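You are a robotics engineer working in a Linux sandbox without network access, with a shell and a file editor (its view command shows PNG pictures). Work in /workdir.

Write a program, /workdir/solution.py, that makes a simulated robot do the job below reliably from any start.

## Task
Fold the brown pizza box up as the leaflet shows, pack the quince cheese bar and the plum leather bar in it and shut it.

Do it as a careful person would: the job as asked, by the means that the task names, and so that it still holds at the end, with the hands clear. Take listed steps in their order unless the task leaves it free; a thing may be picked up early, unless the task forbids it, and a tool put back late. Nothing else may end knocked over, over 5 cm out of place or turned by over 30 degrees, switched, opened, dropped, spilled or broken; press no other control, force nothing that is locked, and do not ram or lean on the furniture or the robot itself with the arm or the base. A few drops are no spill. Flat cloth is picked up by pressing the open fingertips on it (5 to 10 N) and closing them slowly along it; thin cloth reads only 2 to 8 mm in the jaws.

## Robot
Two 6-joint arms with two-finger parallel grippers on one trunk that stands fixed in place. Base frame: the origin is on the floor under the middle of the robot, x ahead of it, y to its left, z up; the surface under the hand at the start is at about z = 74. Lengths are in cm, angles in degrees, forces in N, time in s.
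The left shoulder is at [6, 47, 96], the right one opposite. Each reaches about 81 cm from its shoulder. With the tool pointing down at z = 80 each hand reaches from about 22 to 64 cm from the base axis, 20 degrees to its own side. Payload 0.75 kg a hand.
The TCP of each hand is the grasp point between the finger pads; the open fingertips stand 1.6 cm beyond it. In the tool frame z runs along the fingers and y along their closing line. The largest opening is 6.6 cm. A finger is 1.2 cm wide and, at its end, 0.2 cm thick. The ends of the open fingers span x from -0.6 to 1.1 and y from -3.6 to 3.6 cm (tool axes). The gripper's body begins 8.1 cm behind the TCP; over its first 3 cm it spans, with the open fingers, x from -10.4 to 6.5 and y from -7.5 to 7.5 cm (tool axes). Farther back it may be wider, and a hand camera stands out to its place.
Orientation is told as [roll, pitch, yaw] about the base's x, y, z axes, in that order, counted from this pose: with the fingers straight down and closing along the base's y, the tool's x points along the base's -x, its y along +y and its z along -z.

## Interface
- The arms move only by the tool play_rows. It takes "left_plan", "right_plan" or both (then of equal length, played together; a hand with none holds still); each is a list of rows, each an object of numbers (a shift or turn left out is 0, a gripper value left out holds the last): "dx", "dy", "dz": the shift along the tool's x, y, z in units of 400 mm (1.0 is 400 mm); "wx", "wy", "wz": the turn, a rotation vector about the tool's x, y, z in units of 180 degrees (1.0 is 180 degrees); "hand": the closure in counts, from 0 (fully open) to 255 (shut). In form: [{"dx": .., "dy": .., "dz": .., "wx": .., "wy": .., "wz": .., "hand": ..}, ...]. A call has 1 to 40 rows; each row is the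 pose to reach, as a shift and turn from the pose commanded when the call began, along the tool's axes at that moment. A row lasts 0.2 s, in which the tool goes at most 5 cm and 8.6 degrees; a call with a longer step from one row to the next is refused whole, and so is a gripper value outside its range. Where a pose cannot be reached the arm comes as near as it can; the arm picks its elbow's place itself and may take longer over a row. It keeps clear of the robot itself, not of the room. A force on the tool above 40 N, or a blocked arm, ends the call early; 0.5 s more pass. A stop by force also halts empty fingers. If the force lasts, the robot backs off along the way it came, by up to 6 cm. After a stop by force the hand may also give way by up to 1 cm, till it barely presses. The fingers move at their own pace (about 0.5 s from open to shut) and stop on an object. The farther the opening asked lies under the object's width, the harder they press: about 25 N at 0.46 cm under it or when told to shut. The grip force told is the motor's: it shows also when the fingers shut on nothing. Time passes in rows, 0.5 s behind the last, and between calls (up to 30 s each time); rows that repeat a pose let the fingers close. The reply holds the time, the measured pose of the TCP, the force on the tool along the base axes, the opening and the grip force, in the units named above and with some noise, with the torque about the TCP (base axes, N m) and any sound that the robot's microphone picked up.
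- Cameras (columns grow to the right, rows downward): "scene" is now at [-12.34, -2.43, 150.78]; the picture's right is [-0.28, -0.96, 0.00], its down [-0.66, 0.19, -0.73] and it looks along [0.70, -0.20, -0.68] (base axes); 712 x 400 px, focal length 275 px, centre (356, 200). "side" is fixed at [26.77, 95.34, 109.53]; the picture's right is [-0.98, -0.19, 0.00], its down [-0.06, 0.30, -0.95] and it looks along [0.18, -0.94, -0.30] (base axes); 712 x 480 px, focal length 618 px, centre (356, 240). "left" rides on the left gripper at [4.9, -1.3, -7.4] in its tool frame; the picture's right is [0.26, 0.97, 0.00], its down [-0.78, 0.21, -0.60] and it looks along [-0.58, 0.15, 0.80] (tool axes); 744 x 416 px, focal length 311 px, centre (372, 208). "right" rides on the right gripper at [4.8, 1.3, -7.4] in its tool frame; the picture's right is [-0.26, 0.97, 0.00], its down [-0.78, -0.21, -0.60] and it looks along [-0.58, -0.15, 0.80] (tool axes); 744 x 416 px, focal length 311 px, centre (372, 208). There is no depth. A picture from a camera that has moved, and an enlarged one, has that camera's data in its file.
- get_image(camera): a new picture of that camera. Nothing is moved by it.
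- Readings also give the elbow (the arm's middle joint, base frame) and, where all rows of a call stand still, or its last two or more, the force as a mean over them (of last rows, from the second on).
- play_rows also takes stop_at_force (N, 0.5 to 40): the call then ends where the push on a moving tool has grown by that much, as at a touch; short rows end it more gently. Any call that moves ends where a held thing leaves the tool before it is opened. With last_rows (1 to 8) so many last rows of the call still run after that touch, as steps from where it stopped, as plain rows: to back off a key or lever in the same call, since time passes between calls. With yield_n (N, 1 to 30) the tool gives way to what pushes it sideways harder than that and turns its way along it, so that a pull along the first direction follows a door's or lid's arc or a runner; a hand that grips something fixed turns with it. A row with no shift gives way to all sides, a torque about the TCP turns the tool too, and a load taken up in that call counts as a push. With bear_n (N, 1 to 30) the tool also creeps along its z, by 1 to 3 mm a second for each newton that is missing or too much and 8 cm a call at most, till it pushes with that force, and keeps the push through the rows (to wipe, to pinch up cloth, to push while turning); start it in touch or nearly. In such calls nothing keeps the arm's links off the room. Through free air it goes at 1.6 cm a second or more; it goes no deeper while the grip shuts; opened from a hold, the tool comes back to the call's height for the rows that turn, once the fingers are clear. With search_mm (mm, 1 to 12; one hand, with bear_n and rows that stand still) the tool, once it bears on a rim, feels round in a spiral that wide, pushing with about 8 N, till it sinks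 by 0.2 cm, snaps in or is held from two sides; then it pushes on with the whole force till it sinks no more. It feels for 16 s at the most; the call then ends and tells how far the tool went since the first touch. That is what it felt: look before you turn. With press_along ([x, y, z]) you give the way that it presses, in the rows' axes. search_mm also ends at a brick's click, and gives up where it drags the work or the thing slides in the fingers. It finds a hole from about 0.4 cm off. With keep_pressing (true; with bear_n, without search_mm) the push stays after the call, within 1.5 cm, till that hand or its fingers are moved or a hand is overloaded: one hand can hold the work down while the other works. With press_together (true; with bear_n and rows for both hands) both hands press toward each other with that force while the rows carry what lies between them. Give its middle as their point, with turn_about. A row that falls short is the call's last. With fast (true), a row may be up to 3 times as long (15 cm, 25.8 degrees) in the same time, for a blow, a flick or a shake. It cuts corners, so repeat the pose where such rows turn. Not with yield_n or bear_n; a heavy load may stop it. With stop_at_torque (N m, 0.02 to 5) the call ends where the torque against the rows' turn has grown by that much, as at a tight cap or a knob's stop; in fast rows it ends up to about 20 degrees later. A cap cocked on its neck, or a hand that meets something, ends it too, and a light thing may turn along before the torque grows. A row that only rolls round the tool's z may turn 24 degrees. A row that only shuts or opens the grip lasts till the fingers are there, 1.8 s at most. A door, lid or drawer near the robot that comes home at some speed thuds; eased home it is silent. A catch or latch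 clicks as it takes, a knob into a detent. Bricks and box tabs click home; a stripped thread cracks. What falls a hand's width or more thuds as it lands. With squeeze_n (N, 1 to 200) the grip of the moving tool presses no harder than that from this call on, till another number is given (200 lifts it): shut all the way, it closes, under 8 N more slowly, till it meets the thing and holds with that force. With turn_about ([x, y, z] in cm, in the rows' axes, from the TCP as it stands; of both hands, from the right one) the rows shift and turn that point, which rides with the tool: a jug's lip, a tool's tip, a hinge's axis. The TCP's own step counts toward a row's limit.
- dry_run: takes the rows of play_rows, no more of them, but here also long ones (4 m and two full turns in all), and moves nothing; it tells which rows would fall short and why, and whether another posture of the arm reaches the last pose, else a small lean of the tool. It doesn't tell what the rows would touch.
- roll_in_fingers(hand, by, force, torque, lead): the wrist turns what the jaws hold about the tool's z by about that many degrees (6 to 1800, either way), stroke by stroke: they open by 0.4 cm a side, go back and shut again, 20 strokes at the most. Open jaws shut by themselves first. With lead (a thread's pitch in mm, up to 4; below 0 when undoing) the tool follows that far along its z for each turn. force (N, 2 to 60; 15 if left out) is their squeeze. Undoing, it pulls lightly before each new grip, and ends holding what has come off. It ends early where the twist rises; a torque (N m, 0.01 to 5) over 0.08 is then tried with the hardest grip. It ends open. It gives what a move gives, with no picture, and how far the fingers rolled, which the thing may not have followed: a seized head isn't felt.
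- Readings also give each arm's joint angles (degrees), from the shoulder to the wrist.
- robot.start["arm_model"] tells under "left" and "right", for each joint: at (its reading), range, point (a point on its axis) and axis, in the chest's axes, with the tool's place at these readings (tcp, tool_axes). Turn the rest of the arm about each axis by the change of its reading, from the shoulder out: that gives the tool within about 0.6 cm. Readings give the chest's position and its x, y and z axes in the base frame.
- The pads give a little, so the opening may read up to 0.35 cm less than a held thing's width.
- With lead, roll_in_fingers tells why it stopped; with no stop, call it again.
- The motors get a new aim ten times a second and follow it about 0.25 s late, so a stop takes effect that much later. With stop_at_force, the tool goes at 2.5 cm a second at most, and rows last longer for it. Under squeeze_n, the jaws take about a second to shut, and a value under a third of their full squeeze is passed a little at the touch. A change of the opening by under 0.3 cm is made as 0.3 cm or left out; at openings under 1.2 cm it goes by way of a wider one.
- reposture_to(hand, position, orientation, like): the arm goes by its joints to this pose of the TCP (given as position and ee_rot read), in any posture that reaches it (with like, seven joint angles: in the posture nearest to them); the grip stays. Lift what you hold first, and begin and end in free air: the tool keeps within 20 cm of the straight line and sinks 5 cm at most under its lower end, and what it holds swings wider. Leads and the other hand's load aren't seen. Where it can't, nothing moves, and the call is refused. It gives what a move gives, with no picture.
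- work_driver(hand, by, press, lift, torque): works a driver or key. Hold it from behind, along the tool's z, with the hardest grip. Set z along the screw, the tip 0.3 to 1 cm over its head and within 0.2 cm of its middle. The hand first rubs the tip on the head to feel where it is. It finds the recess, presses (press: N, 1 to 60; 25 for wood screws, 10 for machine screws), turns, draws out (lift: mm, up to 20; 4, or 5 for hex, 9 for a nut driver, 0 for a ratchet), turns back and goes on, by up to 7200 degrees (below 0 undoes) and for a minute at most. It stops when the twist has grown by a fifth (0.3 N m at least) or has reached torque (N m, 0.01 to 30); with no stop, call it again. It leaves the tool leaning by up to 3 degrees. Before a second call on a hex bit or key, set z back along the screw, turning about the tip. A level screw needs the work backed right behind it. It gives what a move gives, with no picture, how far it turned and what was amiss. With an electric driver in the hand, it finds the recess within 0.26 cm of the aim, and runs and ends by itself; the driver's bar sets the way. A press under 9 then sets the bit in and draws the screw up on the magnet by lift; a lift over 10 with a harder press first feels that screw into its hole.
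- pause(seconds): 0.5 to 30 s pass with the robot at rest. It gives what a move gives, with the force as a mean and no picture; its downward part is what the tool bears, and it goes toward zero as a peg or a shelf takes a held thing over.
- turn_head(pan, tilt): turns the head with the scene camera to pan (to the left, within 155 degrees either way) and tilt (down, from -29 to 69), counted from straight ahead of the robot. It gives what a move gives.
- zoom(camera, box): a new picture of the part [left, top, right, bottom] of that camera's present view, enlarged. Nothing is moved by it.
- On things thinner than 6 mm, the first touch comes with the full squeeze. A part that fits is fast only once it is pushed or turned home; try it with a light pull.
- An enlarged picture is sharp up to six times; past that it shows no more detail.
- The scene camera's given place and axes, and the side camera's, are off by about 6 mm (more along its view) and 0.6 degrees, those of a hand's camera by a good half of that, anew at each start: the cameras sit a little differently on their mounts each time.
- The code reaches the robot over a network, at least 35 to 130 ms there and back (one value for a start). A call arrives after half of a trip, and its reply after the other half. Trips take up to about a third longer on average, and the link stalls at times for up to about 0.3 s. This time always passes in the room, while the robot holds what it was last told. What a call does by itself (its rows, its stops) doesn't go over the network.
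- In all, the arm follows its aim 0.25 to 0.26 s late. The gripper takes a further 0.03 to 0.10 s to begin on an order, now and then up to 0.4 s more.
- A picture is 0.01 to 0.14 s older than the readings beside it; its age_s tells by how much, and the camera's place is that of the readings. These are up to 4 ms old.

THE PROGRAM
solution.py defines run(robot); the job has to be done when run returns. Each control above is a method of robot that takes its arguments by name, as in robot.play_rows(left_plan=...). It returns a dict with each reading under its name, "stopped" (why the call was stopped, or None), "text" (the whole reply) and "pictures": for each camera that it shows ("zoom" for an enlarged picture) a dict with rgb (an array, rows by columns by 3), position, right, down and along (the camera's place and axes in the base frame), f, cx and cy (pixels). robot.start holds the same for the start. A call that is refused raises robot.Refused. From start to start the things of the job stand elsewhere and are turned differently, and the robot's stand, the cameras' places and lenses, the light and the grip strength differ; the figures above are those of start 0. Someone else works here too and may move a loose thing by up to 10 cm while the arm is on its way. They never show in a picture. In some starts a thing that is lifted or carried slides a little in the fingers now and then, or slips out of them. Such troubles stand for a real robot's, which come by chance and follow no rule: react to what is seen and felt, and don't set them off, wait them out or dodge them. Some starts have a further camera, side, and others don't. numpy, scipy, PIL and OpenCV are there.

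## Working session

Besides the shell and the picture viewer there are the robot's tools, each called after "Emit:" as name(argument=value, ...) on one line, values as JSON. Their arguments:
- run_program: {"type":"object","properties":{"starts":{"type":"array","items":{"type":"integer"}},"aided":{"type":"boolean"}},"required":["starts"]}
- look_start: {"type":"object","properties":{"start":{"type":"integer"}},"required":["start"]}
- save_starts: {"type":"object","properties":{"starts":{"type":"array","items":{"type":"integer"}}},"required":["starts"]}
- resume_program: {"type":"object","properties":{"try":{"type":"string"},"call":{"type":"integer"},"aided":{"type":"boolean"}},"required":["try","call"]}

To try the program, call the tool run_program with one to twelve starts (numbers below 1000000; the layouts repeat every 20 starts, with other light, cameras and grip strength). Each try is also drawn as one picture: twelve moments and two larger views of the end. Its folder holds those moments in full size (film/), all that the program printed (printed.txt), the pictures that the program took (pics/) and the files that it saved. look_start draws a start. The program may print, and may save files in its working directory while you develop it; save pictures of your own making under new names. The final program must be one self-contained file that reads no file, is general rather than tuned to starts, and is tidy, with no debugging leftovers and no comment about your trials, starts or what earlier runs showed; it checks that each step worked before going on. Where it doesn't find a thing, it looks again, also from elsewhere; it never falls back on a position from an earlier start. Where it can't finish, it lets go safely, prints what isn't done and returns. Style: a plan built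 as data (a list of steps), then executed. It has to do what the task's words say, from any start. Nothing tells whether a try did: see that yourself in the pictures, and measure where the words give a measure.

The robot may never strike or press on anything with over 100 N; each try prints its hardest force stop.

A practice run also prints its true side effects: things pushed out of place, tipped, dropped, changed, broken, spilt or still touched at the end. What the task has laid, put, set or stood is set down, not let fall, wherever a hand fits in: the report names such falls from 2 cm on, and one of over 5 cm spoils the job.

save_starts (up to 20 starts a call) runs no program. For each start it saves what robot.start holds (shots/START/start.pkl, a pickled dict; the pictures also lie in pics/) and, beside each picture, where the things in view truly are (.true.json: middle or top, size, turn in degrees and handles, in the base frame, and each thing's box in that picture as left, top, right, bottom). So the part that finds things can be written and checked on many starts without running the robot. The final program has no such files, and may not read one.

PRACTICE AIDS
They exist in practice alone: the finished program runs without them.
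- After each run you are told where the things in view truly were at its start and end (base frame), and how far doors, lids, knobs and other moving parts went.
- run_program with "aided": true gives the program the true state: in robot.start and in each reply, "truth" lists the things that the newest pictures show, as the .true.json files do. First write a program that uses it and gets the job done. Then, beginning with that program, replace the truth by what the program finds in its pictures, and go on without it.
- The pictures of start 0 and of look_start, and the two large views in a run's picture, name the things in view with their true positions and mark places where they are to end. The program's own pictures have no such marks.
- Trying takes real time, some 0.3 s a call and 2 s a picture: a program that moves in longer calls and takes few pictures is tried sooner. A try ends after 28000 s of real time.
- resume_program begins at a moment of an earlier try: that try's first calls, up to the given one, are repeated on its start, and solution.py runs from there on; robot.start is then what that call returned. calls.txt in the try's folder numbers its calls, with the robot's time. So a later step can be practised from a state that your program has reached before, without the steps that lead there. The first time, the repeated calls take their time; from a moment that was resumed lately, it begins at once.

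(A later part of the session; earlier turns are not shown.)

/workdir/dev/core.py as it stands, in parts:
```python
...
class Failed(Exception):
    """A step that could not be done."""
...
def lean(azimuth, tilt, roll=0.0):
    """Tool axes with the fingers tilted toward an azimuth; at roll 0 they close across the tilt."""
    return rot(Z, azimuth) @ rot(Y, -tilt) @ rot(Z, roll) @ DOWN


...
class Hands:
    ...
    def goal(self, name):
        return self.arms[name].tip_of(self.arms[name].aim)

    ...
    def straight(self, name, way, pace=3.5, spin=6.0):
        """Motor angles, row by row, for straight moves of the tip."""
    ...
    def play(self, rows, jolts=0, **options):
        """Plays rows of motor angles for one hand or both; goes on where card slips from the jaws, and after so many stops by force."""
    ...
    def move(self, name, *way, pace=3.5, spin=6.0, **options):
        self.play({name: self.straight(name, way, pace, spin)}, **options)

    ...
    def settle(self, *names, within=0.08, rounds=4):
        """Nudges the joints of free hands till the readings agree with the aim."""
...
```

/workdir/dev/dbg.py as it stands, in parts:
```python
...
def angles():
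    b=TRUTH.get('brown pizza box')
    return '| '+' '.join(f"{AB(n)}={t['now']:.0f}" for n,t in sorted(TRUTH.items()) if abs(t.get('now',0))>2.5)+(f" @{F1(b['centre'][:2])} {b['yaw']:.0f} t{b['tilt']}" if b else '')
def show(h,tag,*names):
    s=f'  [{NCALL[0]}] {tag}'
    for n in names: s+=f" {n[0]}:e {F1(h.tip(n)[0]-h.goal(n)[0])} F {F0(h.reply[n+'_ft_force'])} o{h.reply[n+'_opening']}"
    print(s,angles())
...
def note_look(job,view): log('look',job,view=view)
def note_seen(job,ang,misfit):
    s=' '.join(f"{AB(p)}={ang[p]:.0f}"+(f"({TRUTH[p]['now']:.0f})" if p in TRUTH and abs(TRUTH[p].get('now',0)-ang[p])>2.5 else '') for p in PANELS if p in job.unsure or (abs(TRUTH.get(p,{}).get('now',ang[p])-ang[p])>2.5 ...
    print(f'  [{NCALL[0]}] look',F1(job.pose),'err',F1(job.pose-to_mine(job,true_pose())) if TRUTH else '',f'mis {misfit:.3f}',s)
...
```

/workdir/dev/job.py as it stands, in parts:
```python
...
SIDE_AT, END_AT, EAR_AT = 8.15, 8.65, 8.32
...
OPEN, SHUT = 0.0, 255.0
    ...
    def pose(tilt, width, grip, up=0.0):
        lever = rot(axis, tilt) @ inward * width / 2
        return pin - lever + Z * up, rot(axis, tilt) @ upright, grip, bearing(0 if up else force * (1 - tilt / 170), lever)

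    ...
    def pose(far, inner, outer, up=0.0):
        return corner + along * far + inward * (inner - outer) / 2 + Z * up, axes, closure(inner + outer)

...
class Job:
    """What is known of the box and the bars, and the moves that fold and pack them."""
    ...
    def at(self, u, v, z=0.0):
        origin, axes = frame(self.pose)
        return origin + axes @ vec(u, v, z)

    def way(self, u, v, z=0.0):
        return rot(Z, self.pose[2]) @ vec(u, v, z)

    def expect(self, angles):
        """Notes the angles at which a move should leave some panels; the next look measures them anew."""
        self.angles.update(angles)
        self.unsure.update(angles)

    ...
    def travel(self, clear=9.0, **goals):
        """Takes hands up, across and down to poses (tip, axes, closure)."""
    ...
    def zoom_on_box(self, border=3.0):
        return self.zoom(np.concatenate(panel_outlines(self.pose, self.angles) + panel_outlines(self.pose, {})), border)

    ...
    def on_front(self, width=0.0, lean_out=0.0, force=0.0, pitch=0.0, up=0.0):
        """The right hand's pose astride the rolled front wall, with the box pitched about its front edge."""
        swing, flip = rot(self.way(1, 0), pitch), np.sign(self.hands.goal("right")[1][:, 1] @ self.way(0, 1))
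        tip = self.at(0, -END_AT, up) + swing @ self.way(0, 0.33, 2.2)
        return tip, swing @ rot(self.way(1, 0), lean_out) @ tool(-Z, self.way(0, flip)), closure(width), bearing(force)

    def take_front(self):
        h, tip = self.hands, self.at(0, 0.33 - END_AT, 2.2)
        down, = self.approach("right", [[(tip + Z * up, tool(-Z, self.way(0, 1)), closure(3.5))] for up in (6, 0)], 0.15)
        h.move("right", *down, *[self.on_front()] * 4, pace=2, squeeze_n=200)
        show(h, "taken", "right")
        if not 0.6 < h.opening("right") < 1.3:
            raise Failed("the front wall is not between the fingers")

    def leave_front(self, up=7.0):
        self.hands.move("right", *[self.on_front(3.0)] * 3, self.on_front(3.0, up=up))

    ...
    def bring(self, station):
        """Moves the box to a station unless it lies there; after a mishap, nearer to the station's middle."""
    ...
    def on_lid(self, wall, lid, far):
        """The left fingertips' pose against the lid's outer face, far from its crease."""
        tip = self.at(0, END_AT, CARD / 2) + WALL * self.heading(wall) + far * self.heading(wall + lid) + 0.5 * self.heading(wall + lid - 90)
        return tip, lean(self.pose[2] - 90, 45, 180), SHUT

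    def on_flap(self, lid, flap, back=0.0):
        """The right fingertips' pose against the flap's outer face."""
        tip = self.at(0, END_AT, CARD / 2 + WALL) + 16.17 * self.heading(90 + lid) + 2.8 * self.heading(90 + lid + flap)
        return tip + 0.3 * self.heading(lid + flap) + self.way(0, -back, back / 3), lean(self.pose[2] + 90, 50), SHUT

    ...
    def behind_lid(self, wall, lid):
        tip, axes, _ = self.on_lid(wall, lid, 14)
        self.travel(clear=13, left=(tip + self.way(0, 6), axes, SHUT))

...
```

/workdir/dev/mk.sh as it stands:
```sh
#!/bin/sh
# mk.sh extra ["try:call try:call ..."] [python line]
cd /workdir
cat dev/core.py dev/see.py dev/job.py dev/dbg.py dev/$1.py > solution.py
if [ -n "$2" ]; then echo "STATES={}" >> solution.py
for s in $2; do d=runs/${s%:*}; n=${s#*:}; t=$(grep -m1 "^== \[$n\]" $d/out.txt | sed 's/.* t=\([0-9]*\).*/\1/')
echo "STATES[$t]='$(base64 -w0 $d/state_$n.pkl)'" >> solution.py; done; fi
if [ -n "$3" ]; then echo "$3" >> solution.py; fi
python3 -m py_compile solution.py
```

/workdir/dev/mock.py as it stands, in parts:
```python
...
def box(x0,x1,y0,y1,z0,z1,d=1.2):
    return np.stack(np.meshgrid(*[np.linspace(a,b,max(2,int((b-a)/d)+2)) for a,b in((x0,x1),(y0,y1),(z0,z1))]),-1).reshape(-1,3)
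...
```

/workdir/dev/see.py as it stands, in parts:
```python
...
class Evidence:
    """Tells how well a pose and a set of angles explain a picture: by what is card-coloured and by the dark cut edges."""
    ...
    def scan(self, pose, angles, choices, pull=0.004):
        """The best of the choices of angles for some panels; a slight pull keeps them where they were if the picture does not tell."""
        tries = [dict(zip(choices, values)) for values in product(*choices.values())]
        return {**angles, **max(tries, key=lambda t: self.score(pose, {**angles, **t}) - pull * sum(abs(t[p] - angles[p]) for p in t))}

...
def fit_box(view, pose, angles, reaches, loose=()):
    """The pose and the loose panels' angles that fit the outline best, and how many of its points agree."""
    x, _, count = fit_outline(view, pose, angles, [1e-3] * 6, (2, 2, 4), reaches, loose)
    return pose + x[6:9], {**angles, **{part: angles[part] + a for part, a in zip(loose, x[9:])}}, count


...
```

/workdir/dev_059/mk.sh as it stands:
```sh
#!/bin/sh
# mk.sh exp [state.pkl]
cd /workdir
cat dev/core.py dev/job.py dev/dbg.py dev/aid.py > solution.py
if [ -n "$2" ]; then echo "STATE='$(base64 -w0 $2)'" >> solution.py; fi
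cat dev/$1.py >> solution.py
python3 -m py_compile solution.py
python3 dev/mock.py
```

```bash
cd /workdir; sed -e 's/[FN][BF]E=[0-9()]*//g' -e 's/FaS=[0-9()]*//;s/NS=[0-9()]*//;s/FW=[0-9()]*//;s/IW=[0-9()]*//;s/WT=[0-9()]*//' -e 's/  */ /g' runs/089_start46/out.txt | grep -v "^Could" | cut -c1-150
```

```text
== [575] shut the lid t=1113 | BW=10 FLW=94 LF=73 NLW=98 @34.6,-12.4 5 t0
 [581] taken r:e 0.1,0.1,-0.0 F 1,1,5 o0.83 | BW=10 FLW=94 LF=73 NLW=98 @34.6,-12.4 5 t0
 [585] up l:e 0.1,0.3,0.2 F -8,11,0 o0.0 | BW=90 FLW=94 L=9 LF=73 NLW=98 @34.8,-12.7 5 t0
 [589] low l:e 0.2,-0.0,0.4 F -7,13,4 o0.0 r:e -0.0,-0.1,0.0 F 1,1,2 o0.0 | BW=90 FLW=94 L=60 LF=73 NLW=98 @34.8,-12.7 5 t0
 [590] look 35.0,-12.9,4.7 err 0.0,0.1,0.0 mis 0.000 BW=90 L=64(60)
 [594] pushed l:e 0.0,0.1,-0.3 F 0,-1,4 o0.0 r:e -0.1,-0.1,0.0 F -8,-5,4 o0.0 | BW=90 FLW=94 L=63 LF=79 NLW=98 @34.8,-12.7 5 t0
 [595] in l:e 0.1,0.1,-0.2 F -6,10,5 o0.0 r:e 0.1,-0.1,0.3 F 1,-1,5 o0.0 | BW=90 FLW=94 L=76 LF=78 NLW=98 @34.8,-12.7 5 t0
 [597] shut l:e 0.2,-0.1,0.7 F -8,14,10 o0.0 | BW=90 FLW=94 L=86 LF=33 NLW=98 @34.9,-13.0 5 t0
 [600] look 35.1,-13.2,4.8 err 0.0,0.1,0.2 mis 0.000 BW=50 L=50 LF=47(58) 
== [600] shut the lid t=1164 | BW=50 FLW=94 L=48 LF=58 NLW=98 @34.9,-13.0 5 t0
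 [603] low l:e 0.4,0.2,0.6 F -8,15,4 o0.06 r:e -0.0,-0.1,0.0 F 0,-1,3 o0.0 | BW=63 FLW=94 L=58 LF=58 NLW=98 @36.1,-22.1 5 t0
 [604] look 35.5,-13.0,4.8 err -0.7,9.5,0.1 mis 0.000 BW=90(63) L=64(58) LF=47(58)
 [608] pushed l:e 0.1,0.2,-0.3 F 1,0,5 o0.06 r:e 0.2,0.0,-0.1 F -5,-3,5 o0.0 | BW=63 FLW=94 L=57 LF=58 NLW=98 @36.2,-22.3 5 t0
 [609] in l:e 0.7,-0.2,1.0 F -8,14,10 o0.06 r:e 0.3,-0.1,0.1 F 0,-2,6 o0.0 | BW=64 FLW=94 L=57 LF=98 NLW=98 @36.5,-24.1 3 t0
 [611] shut l:e 0.5,-0.2,0.7 F -4,9,10 o0.06 | BW=63 FLW=94 L=58 LF=73 NLW=98 @36.7,-26.5 3 t0
 [614] look 36.8,-26.7,2.7 err 0.0,0.1,0.0 mis 0.000 BW=51 L=50 LF=76(73) 
 [615] look 36.8,-26.7,2.6 err 0.0,0.1,-0.0 mis 0.000 BW=50 L=54(49) LF=12(73) 
== [615] shut the lid t=1200 | BW=51 FLW=94 L=49 LF=73 NLW=98 @36.7,-26.5 3 t0
 [619] look 36.8,-26.7,2.7 err 0.0,0.1,-0.0 mis 0.000 BW=51 L=51 LF=24(73) 
== [619] shut the lid t=1217 | BW=51 FLW=94 L=49 LF=73 NLW=98 @36.7,-26.5 3 t0
 [623] look 36.8,-26.8,2.7 err 0.0,0.1,0.0 mis 0.000 BW=50 L=51 LF=32(73) 
Not done shut the lid
```

```bash
cd /workdir; export OMP_NUM_THREADS=1 OPENBLAS_NUM_THREADS=1; grep -h "shut l" runs/085_*/out.txt | awk '{print $4}' | tr '\n' ' '; python3 - <<'E'
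import sys
sys.path.insert(0,'/workdir/dev'); from ed import E
e=E('job')
e.cut('    def behind_lid(self, wall, lid):','# ---------------------------------------------------------------- the plan','''    def behind_lid(self, wall, lid, far):
        tip, axes, _ = self.on_lid(wall, lid, far)
        self.travel(clear=13, left=(tip + self.way(0, 6), axes, SHUT))

    def draw_back(self):
        self.hands.move("right", (self.at(0, -16, 9), lean(self.pose[2] + 90, 30), SHUT))

    def tip_flat_lid(self):
        """With the box held by its front wall, the left fingertips push the lid upright and then over the box."""
        h = self.hands
        self.bring("lid")
        self.take_front()
        h.move("right", self.on_front(force=6))
        wall, lid = np.clip(self.angles["back wall"] - 5, 5, 45), max(0.0, self.angles["lid"])
        self.expect({"back wall": 50, "lid": 0})
        self.behind_lid(wall, lid, 14)
        h.move("left", *[self.on_lid(a, lid, 14) for a in np.arange(wall, 90, 4)], *[self.on_lid(90, lid + a, 14) for a in (0, 4, 8, 12)], pace=1.5)
        show(h, "up", "left")
        self.leave_front(4.6)
        self.draw_back()
        h.move("left", *[self.on_lid(90, a, 14 - a / 30) for a in np.r_[lid + 16:64:4, 64]], pace=1.5)

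    def tip_bent_lid(self):
        """A lid that was bent before is pushed at its crease, so that its wings clear the ears; the right fingertips back the box."""
        h, lid = self.hands, self.angles["lid"]
        self.travel(right=(self.at(0, -END_AT - 3, 3), lean(self.pose[2] + 90, 50), SHUT))
        h.move("right", (self.at(0, -END_AT - 0.5, 3), None, SHUT), pace=1.0)
        self.expect({"back wall": 50, "lid": lid})
        self.behind_lid(40, lid, 1.5)
        h.move("left", *[self.on_lid(a, lid, 1.5) for a in range(40, 91, 5)], pace=1.0)
        show(h, "up", "left")
        h.move("left", *[self.on_lid(90, *place) for place in np.linspace((lid, 1.5), (64, 11.9), 12)])
        self.draw_back()

    def tuck_flap(self, goal):
        """The right fingertips push the flap in while the left ones lower the lid; tells whether it went all the way down."""
        h = self.hands
        self.expect({"back wall": 90, "lid": 64})
        self.travel(right=self.on_flap(64, 30, 4))
        show(h, "low", "left", "right")
        view = self.zoom_on_box()
        note_look(self, view)
        self.pose = fit_box(view, self.pose, self.angles, (12, 6, 3, 3), ("back wall", "lid", "lid flap"))[0]
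        note_seen(self, self.angles, 0)
        h.play({"left": h.straight("left", [self.on_lid(90, 64, 11.9)]), "right": h.straight("right", [self.on_flap(64, 30, 1)])})
        h.settle("left", "right", within=0.15, rounds=2)
        h.move("right", *[self.on_flap(64, flap) for flap in np.linspace(32, goal, 11)], pace=1.0)
        show(h, "pushed", "left", "right")
        lids = range(66, 77, 2)
        h.play({"left": h.straight("left", [self.on_lid(90, lid, 11.9) for lid in lids]),
                "right": h.straight("right", [self.on_flap(lid, goal) for lid in lids])})
        show(h, "in", "left", "right")
        h.move("right", self.on_flap(76, goal, 8), pace=1.0)
        h.move("left", *[self.on_lid(90, lid, 11.9) for lid in (78, 80, 82, 84, 86, 88, 90, 90, 90)])
        show(h, "shut", "left")
        down = (h.tip("left")[0] - h.goal("left")[0])[2] < 0.45
        h.move("left", *[self.on_lid(90, lid, 11.9) for lid in (87, 84, 80, 64)], pace=1.0)
        return down

    def shut_lid(self):
        (self.tip_flat_lid if self.angles["lid"] < 25 else self.tip_bent_lid)()
        if any(self.tuck_flap(goal) for goal in (112, 117, 122)):
            self.expect({"back wall": 90, "lid": 90, "lid flap": 90})


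''')
E
cat > dev/x1.py <<'E'
_tuck=Job.tuck_flap
def tuck(self,goal):
    self.goes['x']+=1
    if self.goes['x']==1: return _tuck(self,80)
    if self.goes['x']==2 and RELEASE: raise Failed('test')
    return _tuck(self,goal)
Job.tuck_flap=tuck
E
cat dev/plain.py >> dev/x1.py
sh dev/mk.sh plain; timeout 300 python3 dev/mock.py 6 2>&1 | tail -4 | cut -c1-150; sh dev/mk.sh x1 "085_start46:575" "RELEASE=False"
```

```text
0.1,-0.1,0.1 0.0,-0.1,0.1 0.1,0.1,-0.1 0.2,-0.0,0.4 0.1,-0.1,0.1 0.2,-0.2,0.4 0.2,-0.1,0.2 0.3,0.1,0.1 0.1,0.0,0.4 0.2,-0.0,0.5 -0.0,-0.0,0.3 6 plays 530 q [ 32. -44.   0.] q [ 38. -11.  96.] ok
   MOCK: roll the front wall ov hands 1.2 apart in play 338
   MOCK: roll the front wall ov hands 0.3 apart in play 339
```

```bash
cd /workdir; export OMP_NUM_THREADS=1 OPENBLAS_NUM_THREADS=1; python3 - <<'E'
import sys
sys.path.insert(0,'/workdir/dev'); from ed import E
e=E('job')
e.cut('        down = (h.tip("left")[0]','# ---------------------------------------------------------------- the plan','''        h.move("left", *[self.on_lid(90, lid, 11.9) for lid in (87, 84, 80, 64, 64, 64)], pace=1.0)
        self.angles = Evidence(self.zoom_on_box()).scan(self.pose, self.angles, {"lid": range(58, 95, 4)}, 0)
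        show(h, f"lid {self.angles['lid']}", "left")
        return self.angles["lid"] > 80

    def shut_lid(self):
        (self.tip_flat_lid if self.angles["lid"] < 25 else self.tip_bent_lid)()
        if any(self.tuck_flap(goal) for goal in (112, 117, 122)):
            self.expect({"lid flap": 90})


''')
e.rep('tells whether it went all the way down','tells whether it stays down')
E
sh dev/mk.sh x1 "085_start46:575" "RELEASE=False"
cat > dev/lid.sh <<'E'
sed -e 's/[FN][BF]E=[0-9()]*//g' -e 's/FaS=[0-9()]*//;s/NS=[0-9()]*//;s/FW=[0-9()]*//;s/IW=[0-9()]*//;s/WT=[0-9()]*//;s/[NF]LW=[0-9()]*//g' -e 's/  */ /g' /workdir/runs/$1/out.txt | cut -c1-140
E
```

```text
(no output)
```

Emit:
resume_program(try="085_start46", call=575, aided=true)

```text
start 46: the program ran to its end; ended at 1183 s after 39 calls; force stops 0; side effects: none; picture: runs/090_start46/film.png
truly, at the start (base frame, cm): brown pizza box middle [42.8, 10.5, 74.1], turned 11.0 degrees; quince cheese bar middle [29.0, -19.1, 74.8], turned -59.0 degrees; brown pizza box inside top [42.7, 10.7, 74.3], turned 11.0 degrees; plum leather bar middle [62.1, -18.6, 74.8], turned -123.0 degrees; brown pizza box inner wall middle [46.4, -7.1, 74.1], turned to -0.0 degrees (shut 90.0, open 0.0); brown pizza box wall top middle [45.7, -4.0, 74.1], turned to -0.0 degrees (shut 90.0, open 0.0); brown pizza box left front ear middle [34.2, -2.7, 74.1], turned to -0.0 degrees (shut 90.0, open 0.0); brown pizza box front wall middle [45.1, -0.8, 74.1], turned to -0.0 degrees (shut 90.0, open 0.0); brown pizza box left back ear middle [29.7, 19.4, 74.1], turned to 0.0 degrees (shut 90.0, open 0.0); brown pizza box left side middle [31.9, 8.3, 74.1], turned to -0.0 degrees (shut 90.0, open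 0.0); brown pizza box back wall middle [40.5, 21.9, 74.1], turned to -0.0 degrees (shut 90.0, open 0.0); brown pizza box left lid wing middle [28.4, 31.1, 74.1], turned to 0.0 degrees (shut 90.0, open 0.0); brown pizza box right front ear middle [55.8, 1.7, 74.1], turned to -0.0 degrees (shut 90.0, open 0.0); brown pizza box lid middle [38.3, 32.7, 74.1], turned to 0.0 degrees (shut 90.0, open 0.0); brown pizza box right back ear middle [51.4, 23.8, 74.1], turned to 0.0 degrees (shut 90.0, open 0.0); brown pizza box right side middle [53.6, 12.7, 74.1], turned to -0.0 degrees (shut 90.0, open 0.0)
truly, at the end (base frame, cm): brown pizza box middle [34.9, -12.1, 74.1], turned 5.0 degrees; quince cheese bar middle [38.1, -12.0, 75.1], turned 2.0 degrees; brown pizza box inside top [34.8, -11.9, 74.3], turned 5.0 degrees; plum leather bar middle [31.9, -12.1, 75.1], turned -175.0 degrees; brown pizza box wall top middle [35.6, -20.4, 80.0], turned to 84.4 degrees (shut 90.0, open 0.0); brown pizza box front wall middle [35.6, -20.7, 77.1], turned to 89.5 degrees (shut 90.0, open 0.0); brown pizza box lid flap middle [35.5, -19.6, 77.8], turned to 89.0 degrees (shut 90.0, open 0.0); brown pizza box inner wall middle [35.6, -20.0, 77.2], turned to 94.9 degrees (shut 90.0, open 0.0); brown pizza box lid middle [34.8, -11.4, 80.1], turned to 90.8 degrees (shut 90.0, open 0.0); brown pizza box left lid wing middle [27.4, -12.5, 77.8], turned to 97.3 degrees (shut 90.0, open 0.0); brown pizza box left side middle [26.7, -12.8, 77.1], turned to 89.1 degrees (shut 90.0, open 0.0); brown pizza box right lid wing middle [42.4, -11.1, 77.8], turned to 93.7 degrees (shut 90.0, open 0.0); brown pizza box right side middle [43.0, -11.4, 77.1], turned to 89.1 degrees (shut 90.0,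 open 0.0); brown pizza box left back ear middle [28.9, -4.2, 77.1], turned to 89.5 degrees (shut 90.0, open 0.0); brown pizza box back wall middle [34.1, -3.4, 77.1], turned to 88.2 degrees (shut 90.0, open 0.0); brown pizza box right back ear middle [39.4, -3.3, 77.1], turned to 89.5 degrees (shut 90.0, open 0.0)
truly, parts that move: brown pizza box inner wall turns from 90 (shut) to 0 (open) degrees: -0 at the start, -0 to 95.6 on the way, 94.9 at the end; brown pizza box wall top turns from 90 (shut) to 0 (open) degrees: -0 at the start, -0 to 84.9 on the way, 84.4 at the end; brown pizza box left front ear turns from 90 (shut) to 0 (open) degrees: -0 at the start, -0 to -0 on the way, -0 at the end; brown pizza box front wall turns from 90 (shut) to 0 (open) degrees: -0 at the start, -0 to 89.9 on the way, 89.5 at the end; brown pizza box left back ear turns from 90 (shut) to 0 (open) degrees: 0 at the start, 0 to 92.1 on the way, 89.5 at the end; brown pizza box left side turns from 90 (shut) to 0 (open) degrees: -0 at the start, -0 to 89.1 on the way, 89.1 at the end; brown pizza box back wall turns from 90 (shut) to 0 (open) degrees: -0 at the start, -0 to 90.5 on the way, 88.2 at the end; brown pizza box left lid wing turns from 90 (shut) to 0 (open) degrees: 0 at the start, 0 to 98 on the way, 97.3 at the end
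[614] ALL DONE | BW=88 FBE=90 FLW=94 FaS=89 FW=90 IW=95 L=91 LF=89 NBE=90 NLW=97 NS=89 WT=84 @34.9,-12.1 5 t0
```

```bash
cd /workdir; sh dev/lid.sh 090_start46; sh dev/mk.sh x1 "085_start46:575" "RELEASE=True"
```

```text
== [575] shut the lid t=1113 | BW=10 LF=73 @34.6,-12.4 5 t0
 [583] taken r:e 0.2,-0.1,0.0 F -0,0,6 o0.83 | BW=10 LF=73 @34.6,-12.5 5 t0
 [587] up l:e 0.1,0.2,0.1 F -8,12,0 o0.0 | BW=90 L=9 LF=73 @34.7,-12.7 5 t0
 [591] low l:e 0.2,-0.1,0.3 F -8,12,3 o0.0 r:e 0.1,-0.0,-0.0 F 11,2,-5 o0.0 | BW=90 L=60 LF=73 @34.7,-12.7 5 t0
 [592] look 34.9,-12.9,4.5 err 0.1,0.1,-0.1 mis 0.000 BW=90 L=64(60)
 [596] pushed l:e 0.0,0.1,-0.1 F -3,5,2 o0.0 r:e -0.0,-0.1,-0.0 F -7,-4,4 o0.0 | BW=90 L=63 LF=81 @34.7,-12.7 5 t0
 [597] in l:e 0.1,0.0,0.4 F -8,14,7 o0.0 r:e 0.4,-0.2,-0.0 F 2,-2,6 o0.0 | BW=90 L=73 LF=84 @34.8,-12.7 5 t0
 [599] shut l:e 0.3,-0.2,0.7 F -7,12,9 o0.0 | BW=90 L=86 LF=37 @34.9,-13.0 5 t0
 [601] lid 62 l:e -0.1,0.1,0.0 F 10,-17,-7 o0.0 | BW=85 L=68 LF=58 @34.9,-13.0 5 t0
 [602] low l:e -0.1,0.1,0.0 F 10,-16,-6 o0.0 r:e -0.2,-0.1,0.2 F -2,0,-7 o0.0 | BW=85 L=68 LF=58 @34.9,-13.0 5 t0
 [603] look 35.1,-13.2,4.8 err 0.0,0.1,0.2 mis 0.000 BW=90(85) L=64(68) LF=74(58)
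 [607] pushed l:e -0.0,-0.0,-0.0 F -7,12,2 o0.0 r:e 0.0,-0.1,-0.1 F -8,-5,4 o0.0 | BW=85 L=70 LF=97 @34.9,-12.4 5 t0
 [608] in l:e 0.1,-0.0,-0.0 F -8,14,4 o0.0 r:e 0.3,-0.0,-0.0 F 2,-0,5 o0.0 | BW=87 L=80 LF=97 @34.9,-12.1 5 t0
 [610] shut l:e 0.1,-0.1,0.4 F -8,13,6 o0.0 | BW=88 L=90 LF=89 @34.9,-12.1 5 t0
 [612] lid 94 l:e -0.0,-0.1,0.1 F 12,-17,-7 o0.0 | BW=88 L=91 LF=89 @34.9,-12.1 5 t0
 [614] look 35.0,-12.3,4.7 err -0.0,0.2,0.0 mis 0.001 BW=89 L=89 LF=90 
ALL DONE | BW=88 L=91 LF=89 @34.9,-12.1 5 t0
```

```bash
cd /workdir; ls; wc -l dev/*.py; cat dev/mk.sh; cat dev/x1.py
```

```text
__pycache__
dev
dev_059
pics
runs
shots
solution.py
start0
tmp
    10 dev/aid.py
    17 dev/an1.py
    26 dev/an2.py
    39 dev/an3.py
    56 dev/an4.py
    15 dev/an5.py
     7 dev/an6.py
    21 dev/an7.py
    16 dev/an8.py
   615 dev/core.py
    95 dev/dbg.py
    10 dev/draw.py
    23 dev/e1.py
    12 dev/e2.py
    16 dev/e3.py
    27 dev/e4.py
    20 dev/e5.py
     8 dev/ed.py
    15 dev/ev.py
    54 dev/feas.py
    35 dev/guard.py
    15 dev/guard2.py
  1002 dev/job.py
    24 dev/kin.py
    18 dev/lay.py
    17 dev/ld.py
   124 dev/lib0.py
    96 dev/mock.py
    13 dev/mont.py
     0 dev/plain.py
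    21 dev/rect.py
   202 dev/see.py
    17 dev/t_bar.py
    21 dev/t_cl.py
    18 dev/t_grasp.py
     8 dev/t_hand.py
    17 dev/t_look.py
    15 dev/t_ov.py
    12 dev/t_seat.py
    27 dev/t_st.py
    43 dev/vis0.py
     7 dev/x1.py
    17 dev/x2.py
    28 dev/x3.py
    19 dev/x4.py
    28 dev/x5.py
    25 dev/x6.py
    12 dev/x7.py
    14 dev/x8.py
    20 dev/y1.py
     8 dev/y2.py
     8 dev/y3.py
  3033 total
#!/bin/sh
# mk.sh extra ["try:call try:call ..."] [python line]
cd /workdir
cat dev/core.py dev/see.py dev/job.py dev/dbg.py dev/$1.py > solution.py
if [ -n "$2" ]; then echo "STATES={}" >> solution.py
for s in $2; do d=runs/${s%:*}; n=${s#*:}; t=$(grep -m1 "^== \[$n\]" $d/out.txt | sed 's/.* t=\([0-9]*\).*/\1/')
echo "STATES[$t]='$(base64 -w0 $d/state_$n.pkl)'" >> solution.py; done; fi
if [ -n "$3" ]; then echo "$3" >> solution.py; fi
python3 -m py_compile solution.py
_tuck=Job.tuck_flap
def tuck(self,goal):
    self.goes['x']+=1
    if self.goes['x']==1: return _tuck(self,80)
    if self.goes['x']==2 and RELEASE: raise Failed('test')
    return _tuck(self,goal)
Job.tuck_flap=tuck
```

Emit:
resume_program(try="085_start46", call=575, aided=true)

```text
start 46: the program ran to its end; ended at 1215 s after 49 calls; force stops 0; side effects: none; picture: runs/091_start46/film.png
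truly, at the start (base frame, cm): brown pizza box middle [42.8, 10.5, 74.1], turned 11.0 degrees; quince cheese bar middle [29.0, -19.1, 74.8], turned -59.0 degrees; brown pizza box inside top [42.7, 10.7, 74.3], turned 11.0 degrees; plum leather bar middle [62.1, -18.6, 74.8], turned -123.0 degrees; brown pizza box inner wall middle [46.4, -7.1, 74.1], turned to -0.0 degrees (shut 90.0, open 0.0); brown pizza box wall top middle [45.7, -4.0, 74.1], turned to -0.0 degrees (shut 90.0, open 0.0); brown pizza box left front ear middle [34.2, -2.7, 74.1], turned to -0.0 degrees (shut 90.0, open 0.0); brown pizza box front wall middle [45.1, -0.8, 74.1], turned to -0.0 degrees (shut 90.0, open 0.0); brown pizza box left back ear middle [29.7, 19.4, 74.1], turned to 0.0 degrees (shut 90.0, open 0.0); brown pizza box left side middle [31.9, 8.3, 74.1], turned to -0.0 degrees (shut 90.0, open 0.0); brown pizza box back wall middle [40.5, 21.9, 74.1], turned to -0.0 degrees (shut 90.0, open 0.0); brown pizza box left lid wing middle [28.4, 31.1, 74.1], turned to 0.0 degrees (shut 90.0, open 0.0); brown pizza box right front ear middle [55.8, 1.7, 74.1], turned to -0.0 degrees (shut 90.0, open 0.0); brown pizza box lid middle [38.3, 32.7, 74.1], turned to 0.0 degrees (shut 90.0, open 0.0); brown pizza box right back ear middle [51.4, 23.8, 74.1], turned to 0.0 degrees (shut 90.0, open 0.0); brown pizza box right side middle [53.6, 12.7, 74.1], turned to -0.0 degrees (shut 90.0, open 0.0)
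truly, at the end (base frame, cm): brown pizza box middle [34.9, -12.7, 74.1], turned 5.0 degrees; quince cheese bar middle [38.1, -12.5, 75.1], turned 2.0 degrees; brown pizza box inside top [34.9, -12.5, 74.3], turned 5.0 degrees; plum leather bar middle [31.9, -12.6, 75.1], turned -176.0 degrees; brown pizza box wall top middle [35.6, -21.0, 80.0], turned to 84.2 degrees (shut 90.0, open 0.0); brown pizza box front wall middle [35.6, -21.3, 77.1], turned to 89.5 degrees (shut 90.0, open 0.0); brown pizza box lid flap middle [35.5, -20.2, 77.5], turned to 88.8 degrees (shut 90.0, open 0.0); brown pizza box inner wall middle [35.6, -20.6, 77.2], turned to 95.1 degrees (shut 90.0, open 0.0); brown pizza box lid middle [34.8, -12.1, 79.9], turned to 91.2 degrees (shut 90.0, open 0.0); brown pizza box left lid wing middle [27.5, -13.1, 77.7], turned to 97.4 degrees (shut 90.0, open 0.0); brown pizza box left side middle [26.7, -13.4, 77.1], turned to 89.2 degrees (shut 90.0, open 0.0); brown pizza box right lid wing middle [42.4, -11.7, 77.7], turned to 93.7 degrees (shut 90.0, open 0.0); brown pizza box right side middle [43.0, -12.0, 77.1], turned to 89.2 degrees (shut 90.0, open 0.0); brown pizza box left back ear middle [28.9, -4.8, 77.1], turned to 89.5 degrees (shut 90.0, open 0.0); brown pizza box back wall middle [34.1, -4.0, 77.1], turned to 88.8 degrees (shut 90.0, open 0.0); brown pizza box right back ear middle [39.4, -3.9, 77.1], turned to 89.5 degrees (shut 90.0, open 0.0)
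truly, parts that move: brown pizza box inner wall turns from 90 (shut) to 0 (open) degrees: -0 at the start, -0 to 95.8 on the way, 95.1 at the end; brown pizza box wall top turns from 90 (shut) to 0 (open) degrees: -0 at the start, -0 to 84.7 on the way, 84.2 at the end; brown pizza box left front ear turns from 90 (shut) to 0 (open) degrees: -0 at the start, -0 to -0 on the way, -0 at the end; brown pizza box front wall turns from 90 (shut) to 0 (open) degrees: -0 at the start, -0 to 90 on the way, 89.5 at the end; brown pizza box left back ear turns from 90 (shut) to 0 (open) degrees: 0 at the start, 0 to 92.1 on the way, 89.5 at the end; brown pizza box left side turns from 90 (shut) to 0 (open) degrees: -0 at the start, -0 to 89.2 on the way, 89.2 at the end; brown pizza box back wall turns from 90 (shut) to 0 (open) degrees: -0 at the start, -0 to 90.5 on the way, 88.8 at the end; brown pizza box left lid wing turns from 90 (shut) to 0 (open) degrees: 0 at the start, 0 to 98 on the way, 97.4 at the end
[599] Could not shut the lid at this go: test
[624] ALL DONE | BW=89 FBE=90 FLW=94 FaS=89 FW=90 IW=95 L=91 LF=89 NBE=90 NLW=97 NS=89 WT=84 @34.9,-12.7 5 t0
```

```bash
cd /workdir; sh dev/lid.sh 091_start46 | cut -c1-200 | tail -70; grep -n "def tip_flat_lid" -A 135 dev/job.py
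```

```text
== [575] shut the lid t=1113 | BW=10 LF=73 @34.6,-12.4 5 t0
 [581] taken r:e 0.2,0.1,-0.0 F -2,-2,3 o0.83 | BW=10 LF=73 @34.6,-12.4 5 t0
 [585] up l:e -0.0,0.2,0.1 F -7,10,1 o0.0 | BW=90 L=9 LF=73 @34.8,-12.8 5 t0
 [589] low l:e 0.2,0.0,0.4 F -7,12,3 o0.0 r:e 0.2,-0.3,-0.1 F 11,3,-5 o0.0 | BW=90 L=60 LF=73 @34.8,-12.8 5 t0
 [590] look 35.0,-13.0,4.6 err 0.0,0.1,-0.0 mis 0.000 BW=90 L=64(60)
 [594] pushed l:e -0.1,0.1,-0.2 F -0,2,2 o0.0 r:e -0.3,-0.1,0.2 F -6,-3,4 o0.0 | BW=90 L=63 LF=78 @34.8,-12.8 5 t0
 [595] in l:e 0.1,0.1,-0.0 F -9,13,5 o0.0 r:e -0.2,-0.1,0.2 F 2,-2,5 o0.0 | BW=90 L=76 LF=79 @34.8,-12.8 5 t0
 [597] shut l:e 0.2,-0.1,0.7 F -7,13,9 o0.0 | BW=90 L=86 LF=37 @34.9,-13.0 5 t0
 [599] lid 62 l:e -0.2,0.1,-0.0 F 10,-17,-7 o0.0 | BW=85 L=68 LF=58 @34.9,-13.0 5 t0
Could not shut the lid at this go: test
 [603] look 35.1,-13.4,4.7 err 0.0,-0.1,0.0 mis 0.000 BW=48(51) L=52(49) LF=66(59) 
== [603] shut the lid t=1169 | BW=51 L=49 LF=59 @34.9,-13.0 5 t0
 [609] up l:e 0.2,0.1,0.1 F -7,10,5 o0.06 | BW=86 L=53 LF=59 @34.9,-13.0 5 t0
 [612] low l:e 0.1,0.1,0.1 F -8,13,2 o0.06 r:e -0.1,-0.2,-0.2 F 9,2,-6 o0.0 | BW=88 L=65 LF=59 @34.9,-13.0 5 t0
 [613] look 35.1,-13.4,4.7 err 0.0,-0.1,0.0 mis 0.000 BW=90 L=64 LF=66(59)
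 [617] pushed l:e 0.1,-0.1,-0.0 F -7,11,3 o0.06 r:e 0.2,-0.5,0.2 F -7,-6,3 o0.0 | BW=85 L=69 LF=92 @34.9,-13.0 5 t0
 [618] in l:e 0.0,0.1,0.1 F -7,14,4 o0.06 r:e 0.5,-0.1,0.4 F 3,-1,4 o0.0 | BW=87 L=79 LF=95 @34.9,-12.7 5 t0
 [620] shut l:e 0.2,-0.3,0.4 F -2,5,6 o0.06 | BW=89 L=90 LF=90 @34.9,-12.7 5 t0
 [622] lid 90 l:e -0.2,-0.1,0.1 F 11,-17,-6 o0.06 | BW=89 L=91 LF=89 @34.9,-12.7 5 t0
 [624] look 35.0,-12.9,4.7 err -0.0,0.2,-4.5 mis 0.000 BW=89 L=91 LF=55(89) 
ALL DONE | BW=89 L=91 LF=89 @34.9,-12.7 5 t0
887:    def tip_flat_lid(self):
888-        """With the box held by its front wall, the left fingertips push the lid upright and then over the box."""
889-        h = self.hands
890-        self.bring("lid")
891-        self.take_front()
892-        h.move("right", self.on_front(force=6))
893-        wall, lid = np.clip(self.angles["back wall"] - 5, 5, 45), max(0.0, self.angles["lid"])
894-        self.expect({"back wall": 50, "lid": 0})
895-        self.behind_lid(wall, lid, 14)
896-        h.move("left", *[self.on_lid(a, lid, 14) for a in np.arange(wall, 90, 4)], *[self.on_lid(90, lid + a, 14) for a in (0, 4, 8, 12)], pace=1.5)
897-        show(h, "up", "left")
898-        self.leave_front(4.6)
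899-        self.draw_back()
900-        h.move("left", *[self.on_lid(90, a, 14 - a / 30) for a in np.r_[lid + 16:64:4, 64]], pace=1.5)
901-
902-    def tip_bent_lid(self):
903-        """A lid that was bent before is pushed at its crease, so that its wings clear the ears; the right fingertips back the box."""
904-        h, lid = self.hands, self.angles["lid"]
905-        self.travel(right=(self.at(0, -END_AT - 3, 3), lean(self.pose[2] + 90, 50), SHUT))
906-        h.move("right", (self.at(0, -END_AT - 0.5, 3), None, SHUT), pace=1.0)
907-        self.expect({"back wall": 50, "lid": lid})
908-        self.behind_lid(40, lid, 1.5)
909-        h.move("left", *[self.on_lid(a, lid, 1.5) for a in range(40, 91, 5)], pace=1.0)
910-        show(h, "up", "left")
911-        h.move("left", *[self.on_lid(90, *place) for place in np.linspace((lid, 1.5), (64, 11.9), 12)])
912-        self.draw_back()
913-
914-    def tuck_flap(self, goal):
915-        """The right fingertips push the flap in while the left ones lower the lid; tells whether it stays down."""
916-        h = self.hands
917-        self.expect({"back wall": 90, "lid": 64})
918-        self.travel(right=self.on_flap(64, 30, 4))
919-        show(h, "low", "left", "right")
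920-        view = self.zoom_on_box()
921-        note_look(self, view)
922-        self.pose = fit_box(view, self.pose, self.angles, (12, 6, 3, 3), ("back wall", "lid", "lid flap"))[0]
923-        note_seen(self, self.angles, 0)
924-        h.play({"left": h.straight("left", [self.on_lid(90, 64, 11.9)]), "right": h.straight("right", [self.on_flap(64, 30, 1)])})
925-        h.settle("left", "right", within=0.15, rounds=2)
926-        h.move("right", *[self.on_flap(64, flap) for flap in np.linspace(32, goal, 11)], pace=1.0)
927-        show(h, "pushed", "left", "right")
928-        lids = range(66, 77, 2)
929-        h.play({"left": h.straight("left", [self.on_lid(90, lid, 11.9) for lid in lids]),
930-                "right": h.straight("right", [self.on_flap(lid, goal) for lid in lids])})
931-        show(h, "in", "left", "right")
932-        h.move("right", self.on_flap(76, goal, 8), pace=1.0)
933-        h.move("left", *[self.on_lid(90, lid, 11.9) for lid in (78, 80, 82, 84, 86, 88, 90, 90, 90)])
934-        show(h, "shut", "left")
935-        h.move("left", *[self.on_lid(90, lid, 11.9) for lid in (87, 84, 80, 64, 64, 64)], pace=1.0)
936-        self.angles = Evidence(self.zoom_on_box()).scan(self.pose, self.angles, {"lid": range(58, 95, 4)}, 0)
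937-        show(h, f"lid {self.angles['lid']}", "left")
938-        return self.angles["lid"] > 80
939-
940-    def shut_lid(self):
941-        (self.tip_flat_lid if self.angles["lid"] < 25 else self.tip_bent_lid)()
942-        if any(self.tuck_flap(goal) for goal in (112, 117, 122)):
943-            self.expect({"lid flap": 90})
944-
945-
946-# ---------------------------------------------------------------- the plan
947-Step = namedtuple("Step", "what act done goes")
948-SIDE_DONE, EAR_DONE = {"far side": 85.5, "near side": 82}, 87
949-
950-
951-def folded(least, *parts):
952-    return lambda job: all(job.angles[part] >= least for part in parts)
953-
954-
955-CLEAR = Step("move the bars out of the way", Job.clear_away, Job.is_clear, 6)
956-PLAN = [
957-    Step("find the flat box", Job.find_box, lambda job: job.room is not None, 2),
958-    Step("measure the arms against it", Job.calibrate, lambda job: job.calibrated, 3),
959-    CLEAR,
960-    Step("fold the far side up", lambda job: job.fold_side(1), lambda job: job.stands("far side"), 16),
961-    Step("fold the near side up", lambda job: job.fold_side(-1), lambda job: job.stands("near side"), 16),
962-    Step("turn the back ears in", lambda job: job.fold_ears(1), folded(EAR_DONE, "far back ear", "near back ear"), 4),
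963-    Step("lift the end of the inner wall", Job.lift_inner_wall, folded(8, "inner wall"), 7),
964-    CLEAR,
965-    Step("turn the front ears in", lambda job: job.fold_ears(-1), folded(EAR_DONE, "far front ear", "near front ear"), 4),
966-    Step("roll the front wall over the ears and lock its tabs", Job.fold_front, lambda job: job.locked, 4),
967-    Step("fold the back wall up", Job.raise_back, lambda job: job.raised, 3),
968-    CLEAR,
969-    Step("fold the near wing", lambda job: job.fold_rim(-1), lambda job: job.wing_folded("near lid wing"), 5),
970-    Step("fold the far wing", lambda job: job.fold_rim(1), lambda job: job.wing_folded("far lid wing"), 5),
971-    Step("fold the flap", lambda job: job.fold_rim(0), folded(55, "lid flap"), 4),
972-    Step("pack the " + QUINCE, lambda job: job.pack(QUINCE), lambda job: job.packed(QUINCE), 5),
973-    Step("pack the " + PLUM, lambda job: job.pack(PLUM), lambda job: job.packed(PLUM), 5),
974-    Step("shut the lid", Job.shut_lid, folded(85, "back wall", "lid"), 4),
975-]
976-
977-
978-def carry_out(job, step):
979-    """Repeats a step, with a look after each go, till it is seen to be done; tells whether it is."""
980-    for go in range(step.goes + 1):
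981-        try:
982-            if job.calibrated and (go or job.unsure):
983-                job.park()
984-                job.look()
985-            if step.done(job):
986-                return True
987-            if go < step.goes:
988-                mark(job, step)
989-                step.act(job)
990-        except (Failed, ValueError, job.hands.robot.Refused) as trouble:
991-            print(f"Could not {step.what} at this go: {trouble}")
992-            job.back_off()
993-    return False
994-
995-
996-def run(robot):
997-    job = Job(robot)
998-    for k, step in enumerate(PLAN):
999-        if not carry_out(job, step):
1000-            print("Not done: " + "; ".join(later.what for later in PLAN[k:] if later is not CLEAR))
1001-            return
1002-    print("The box is folded, packed and shut.")
```

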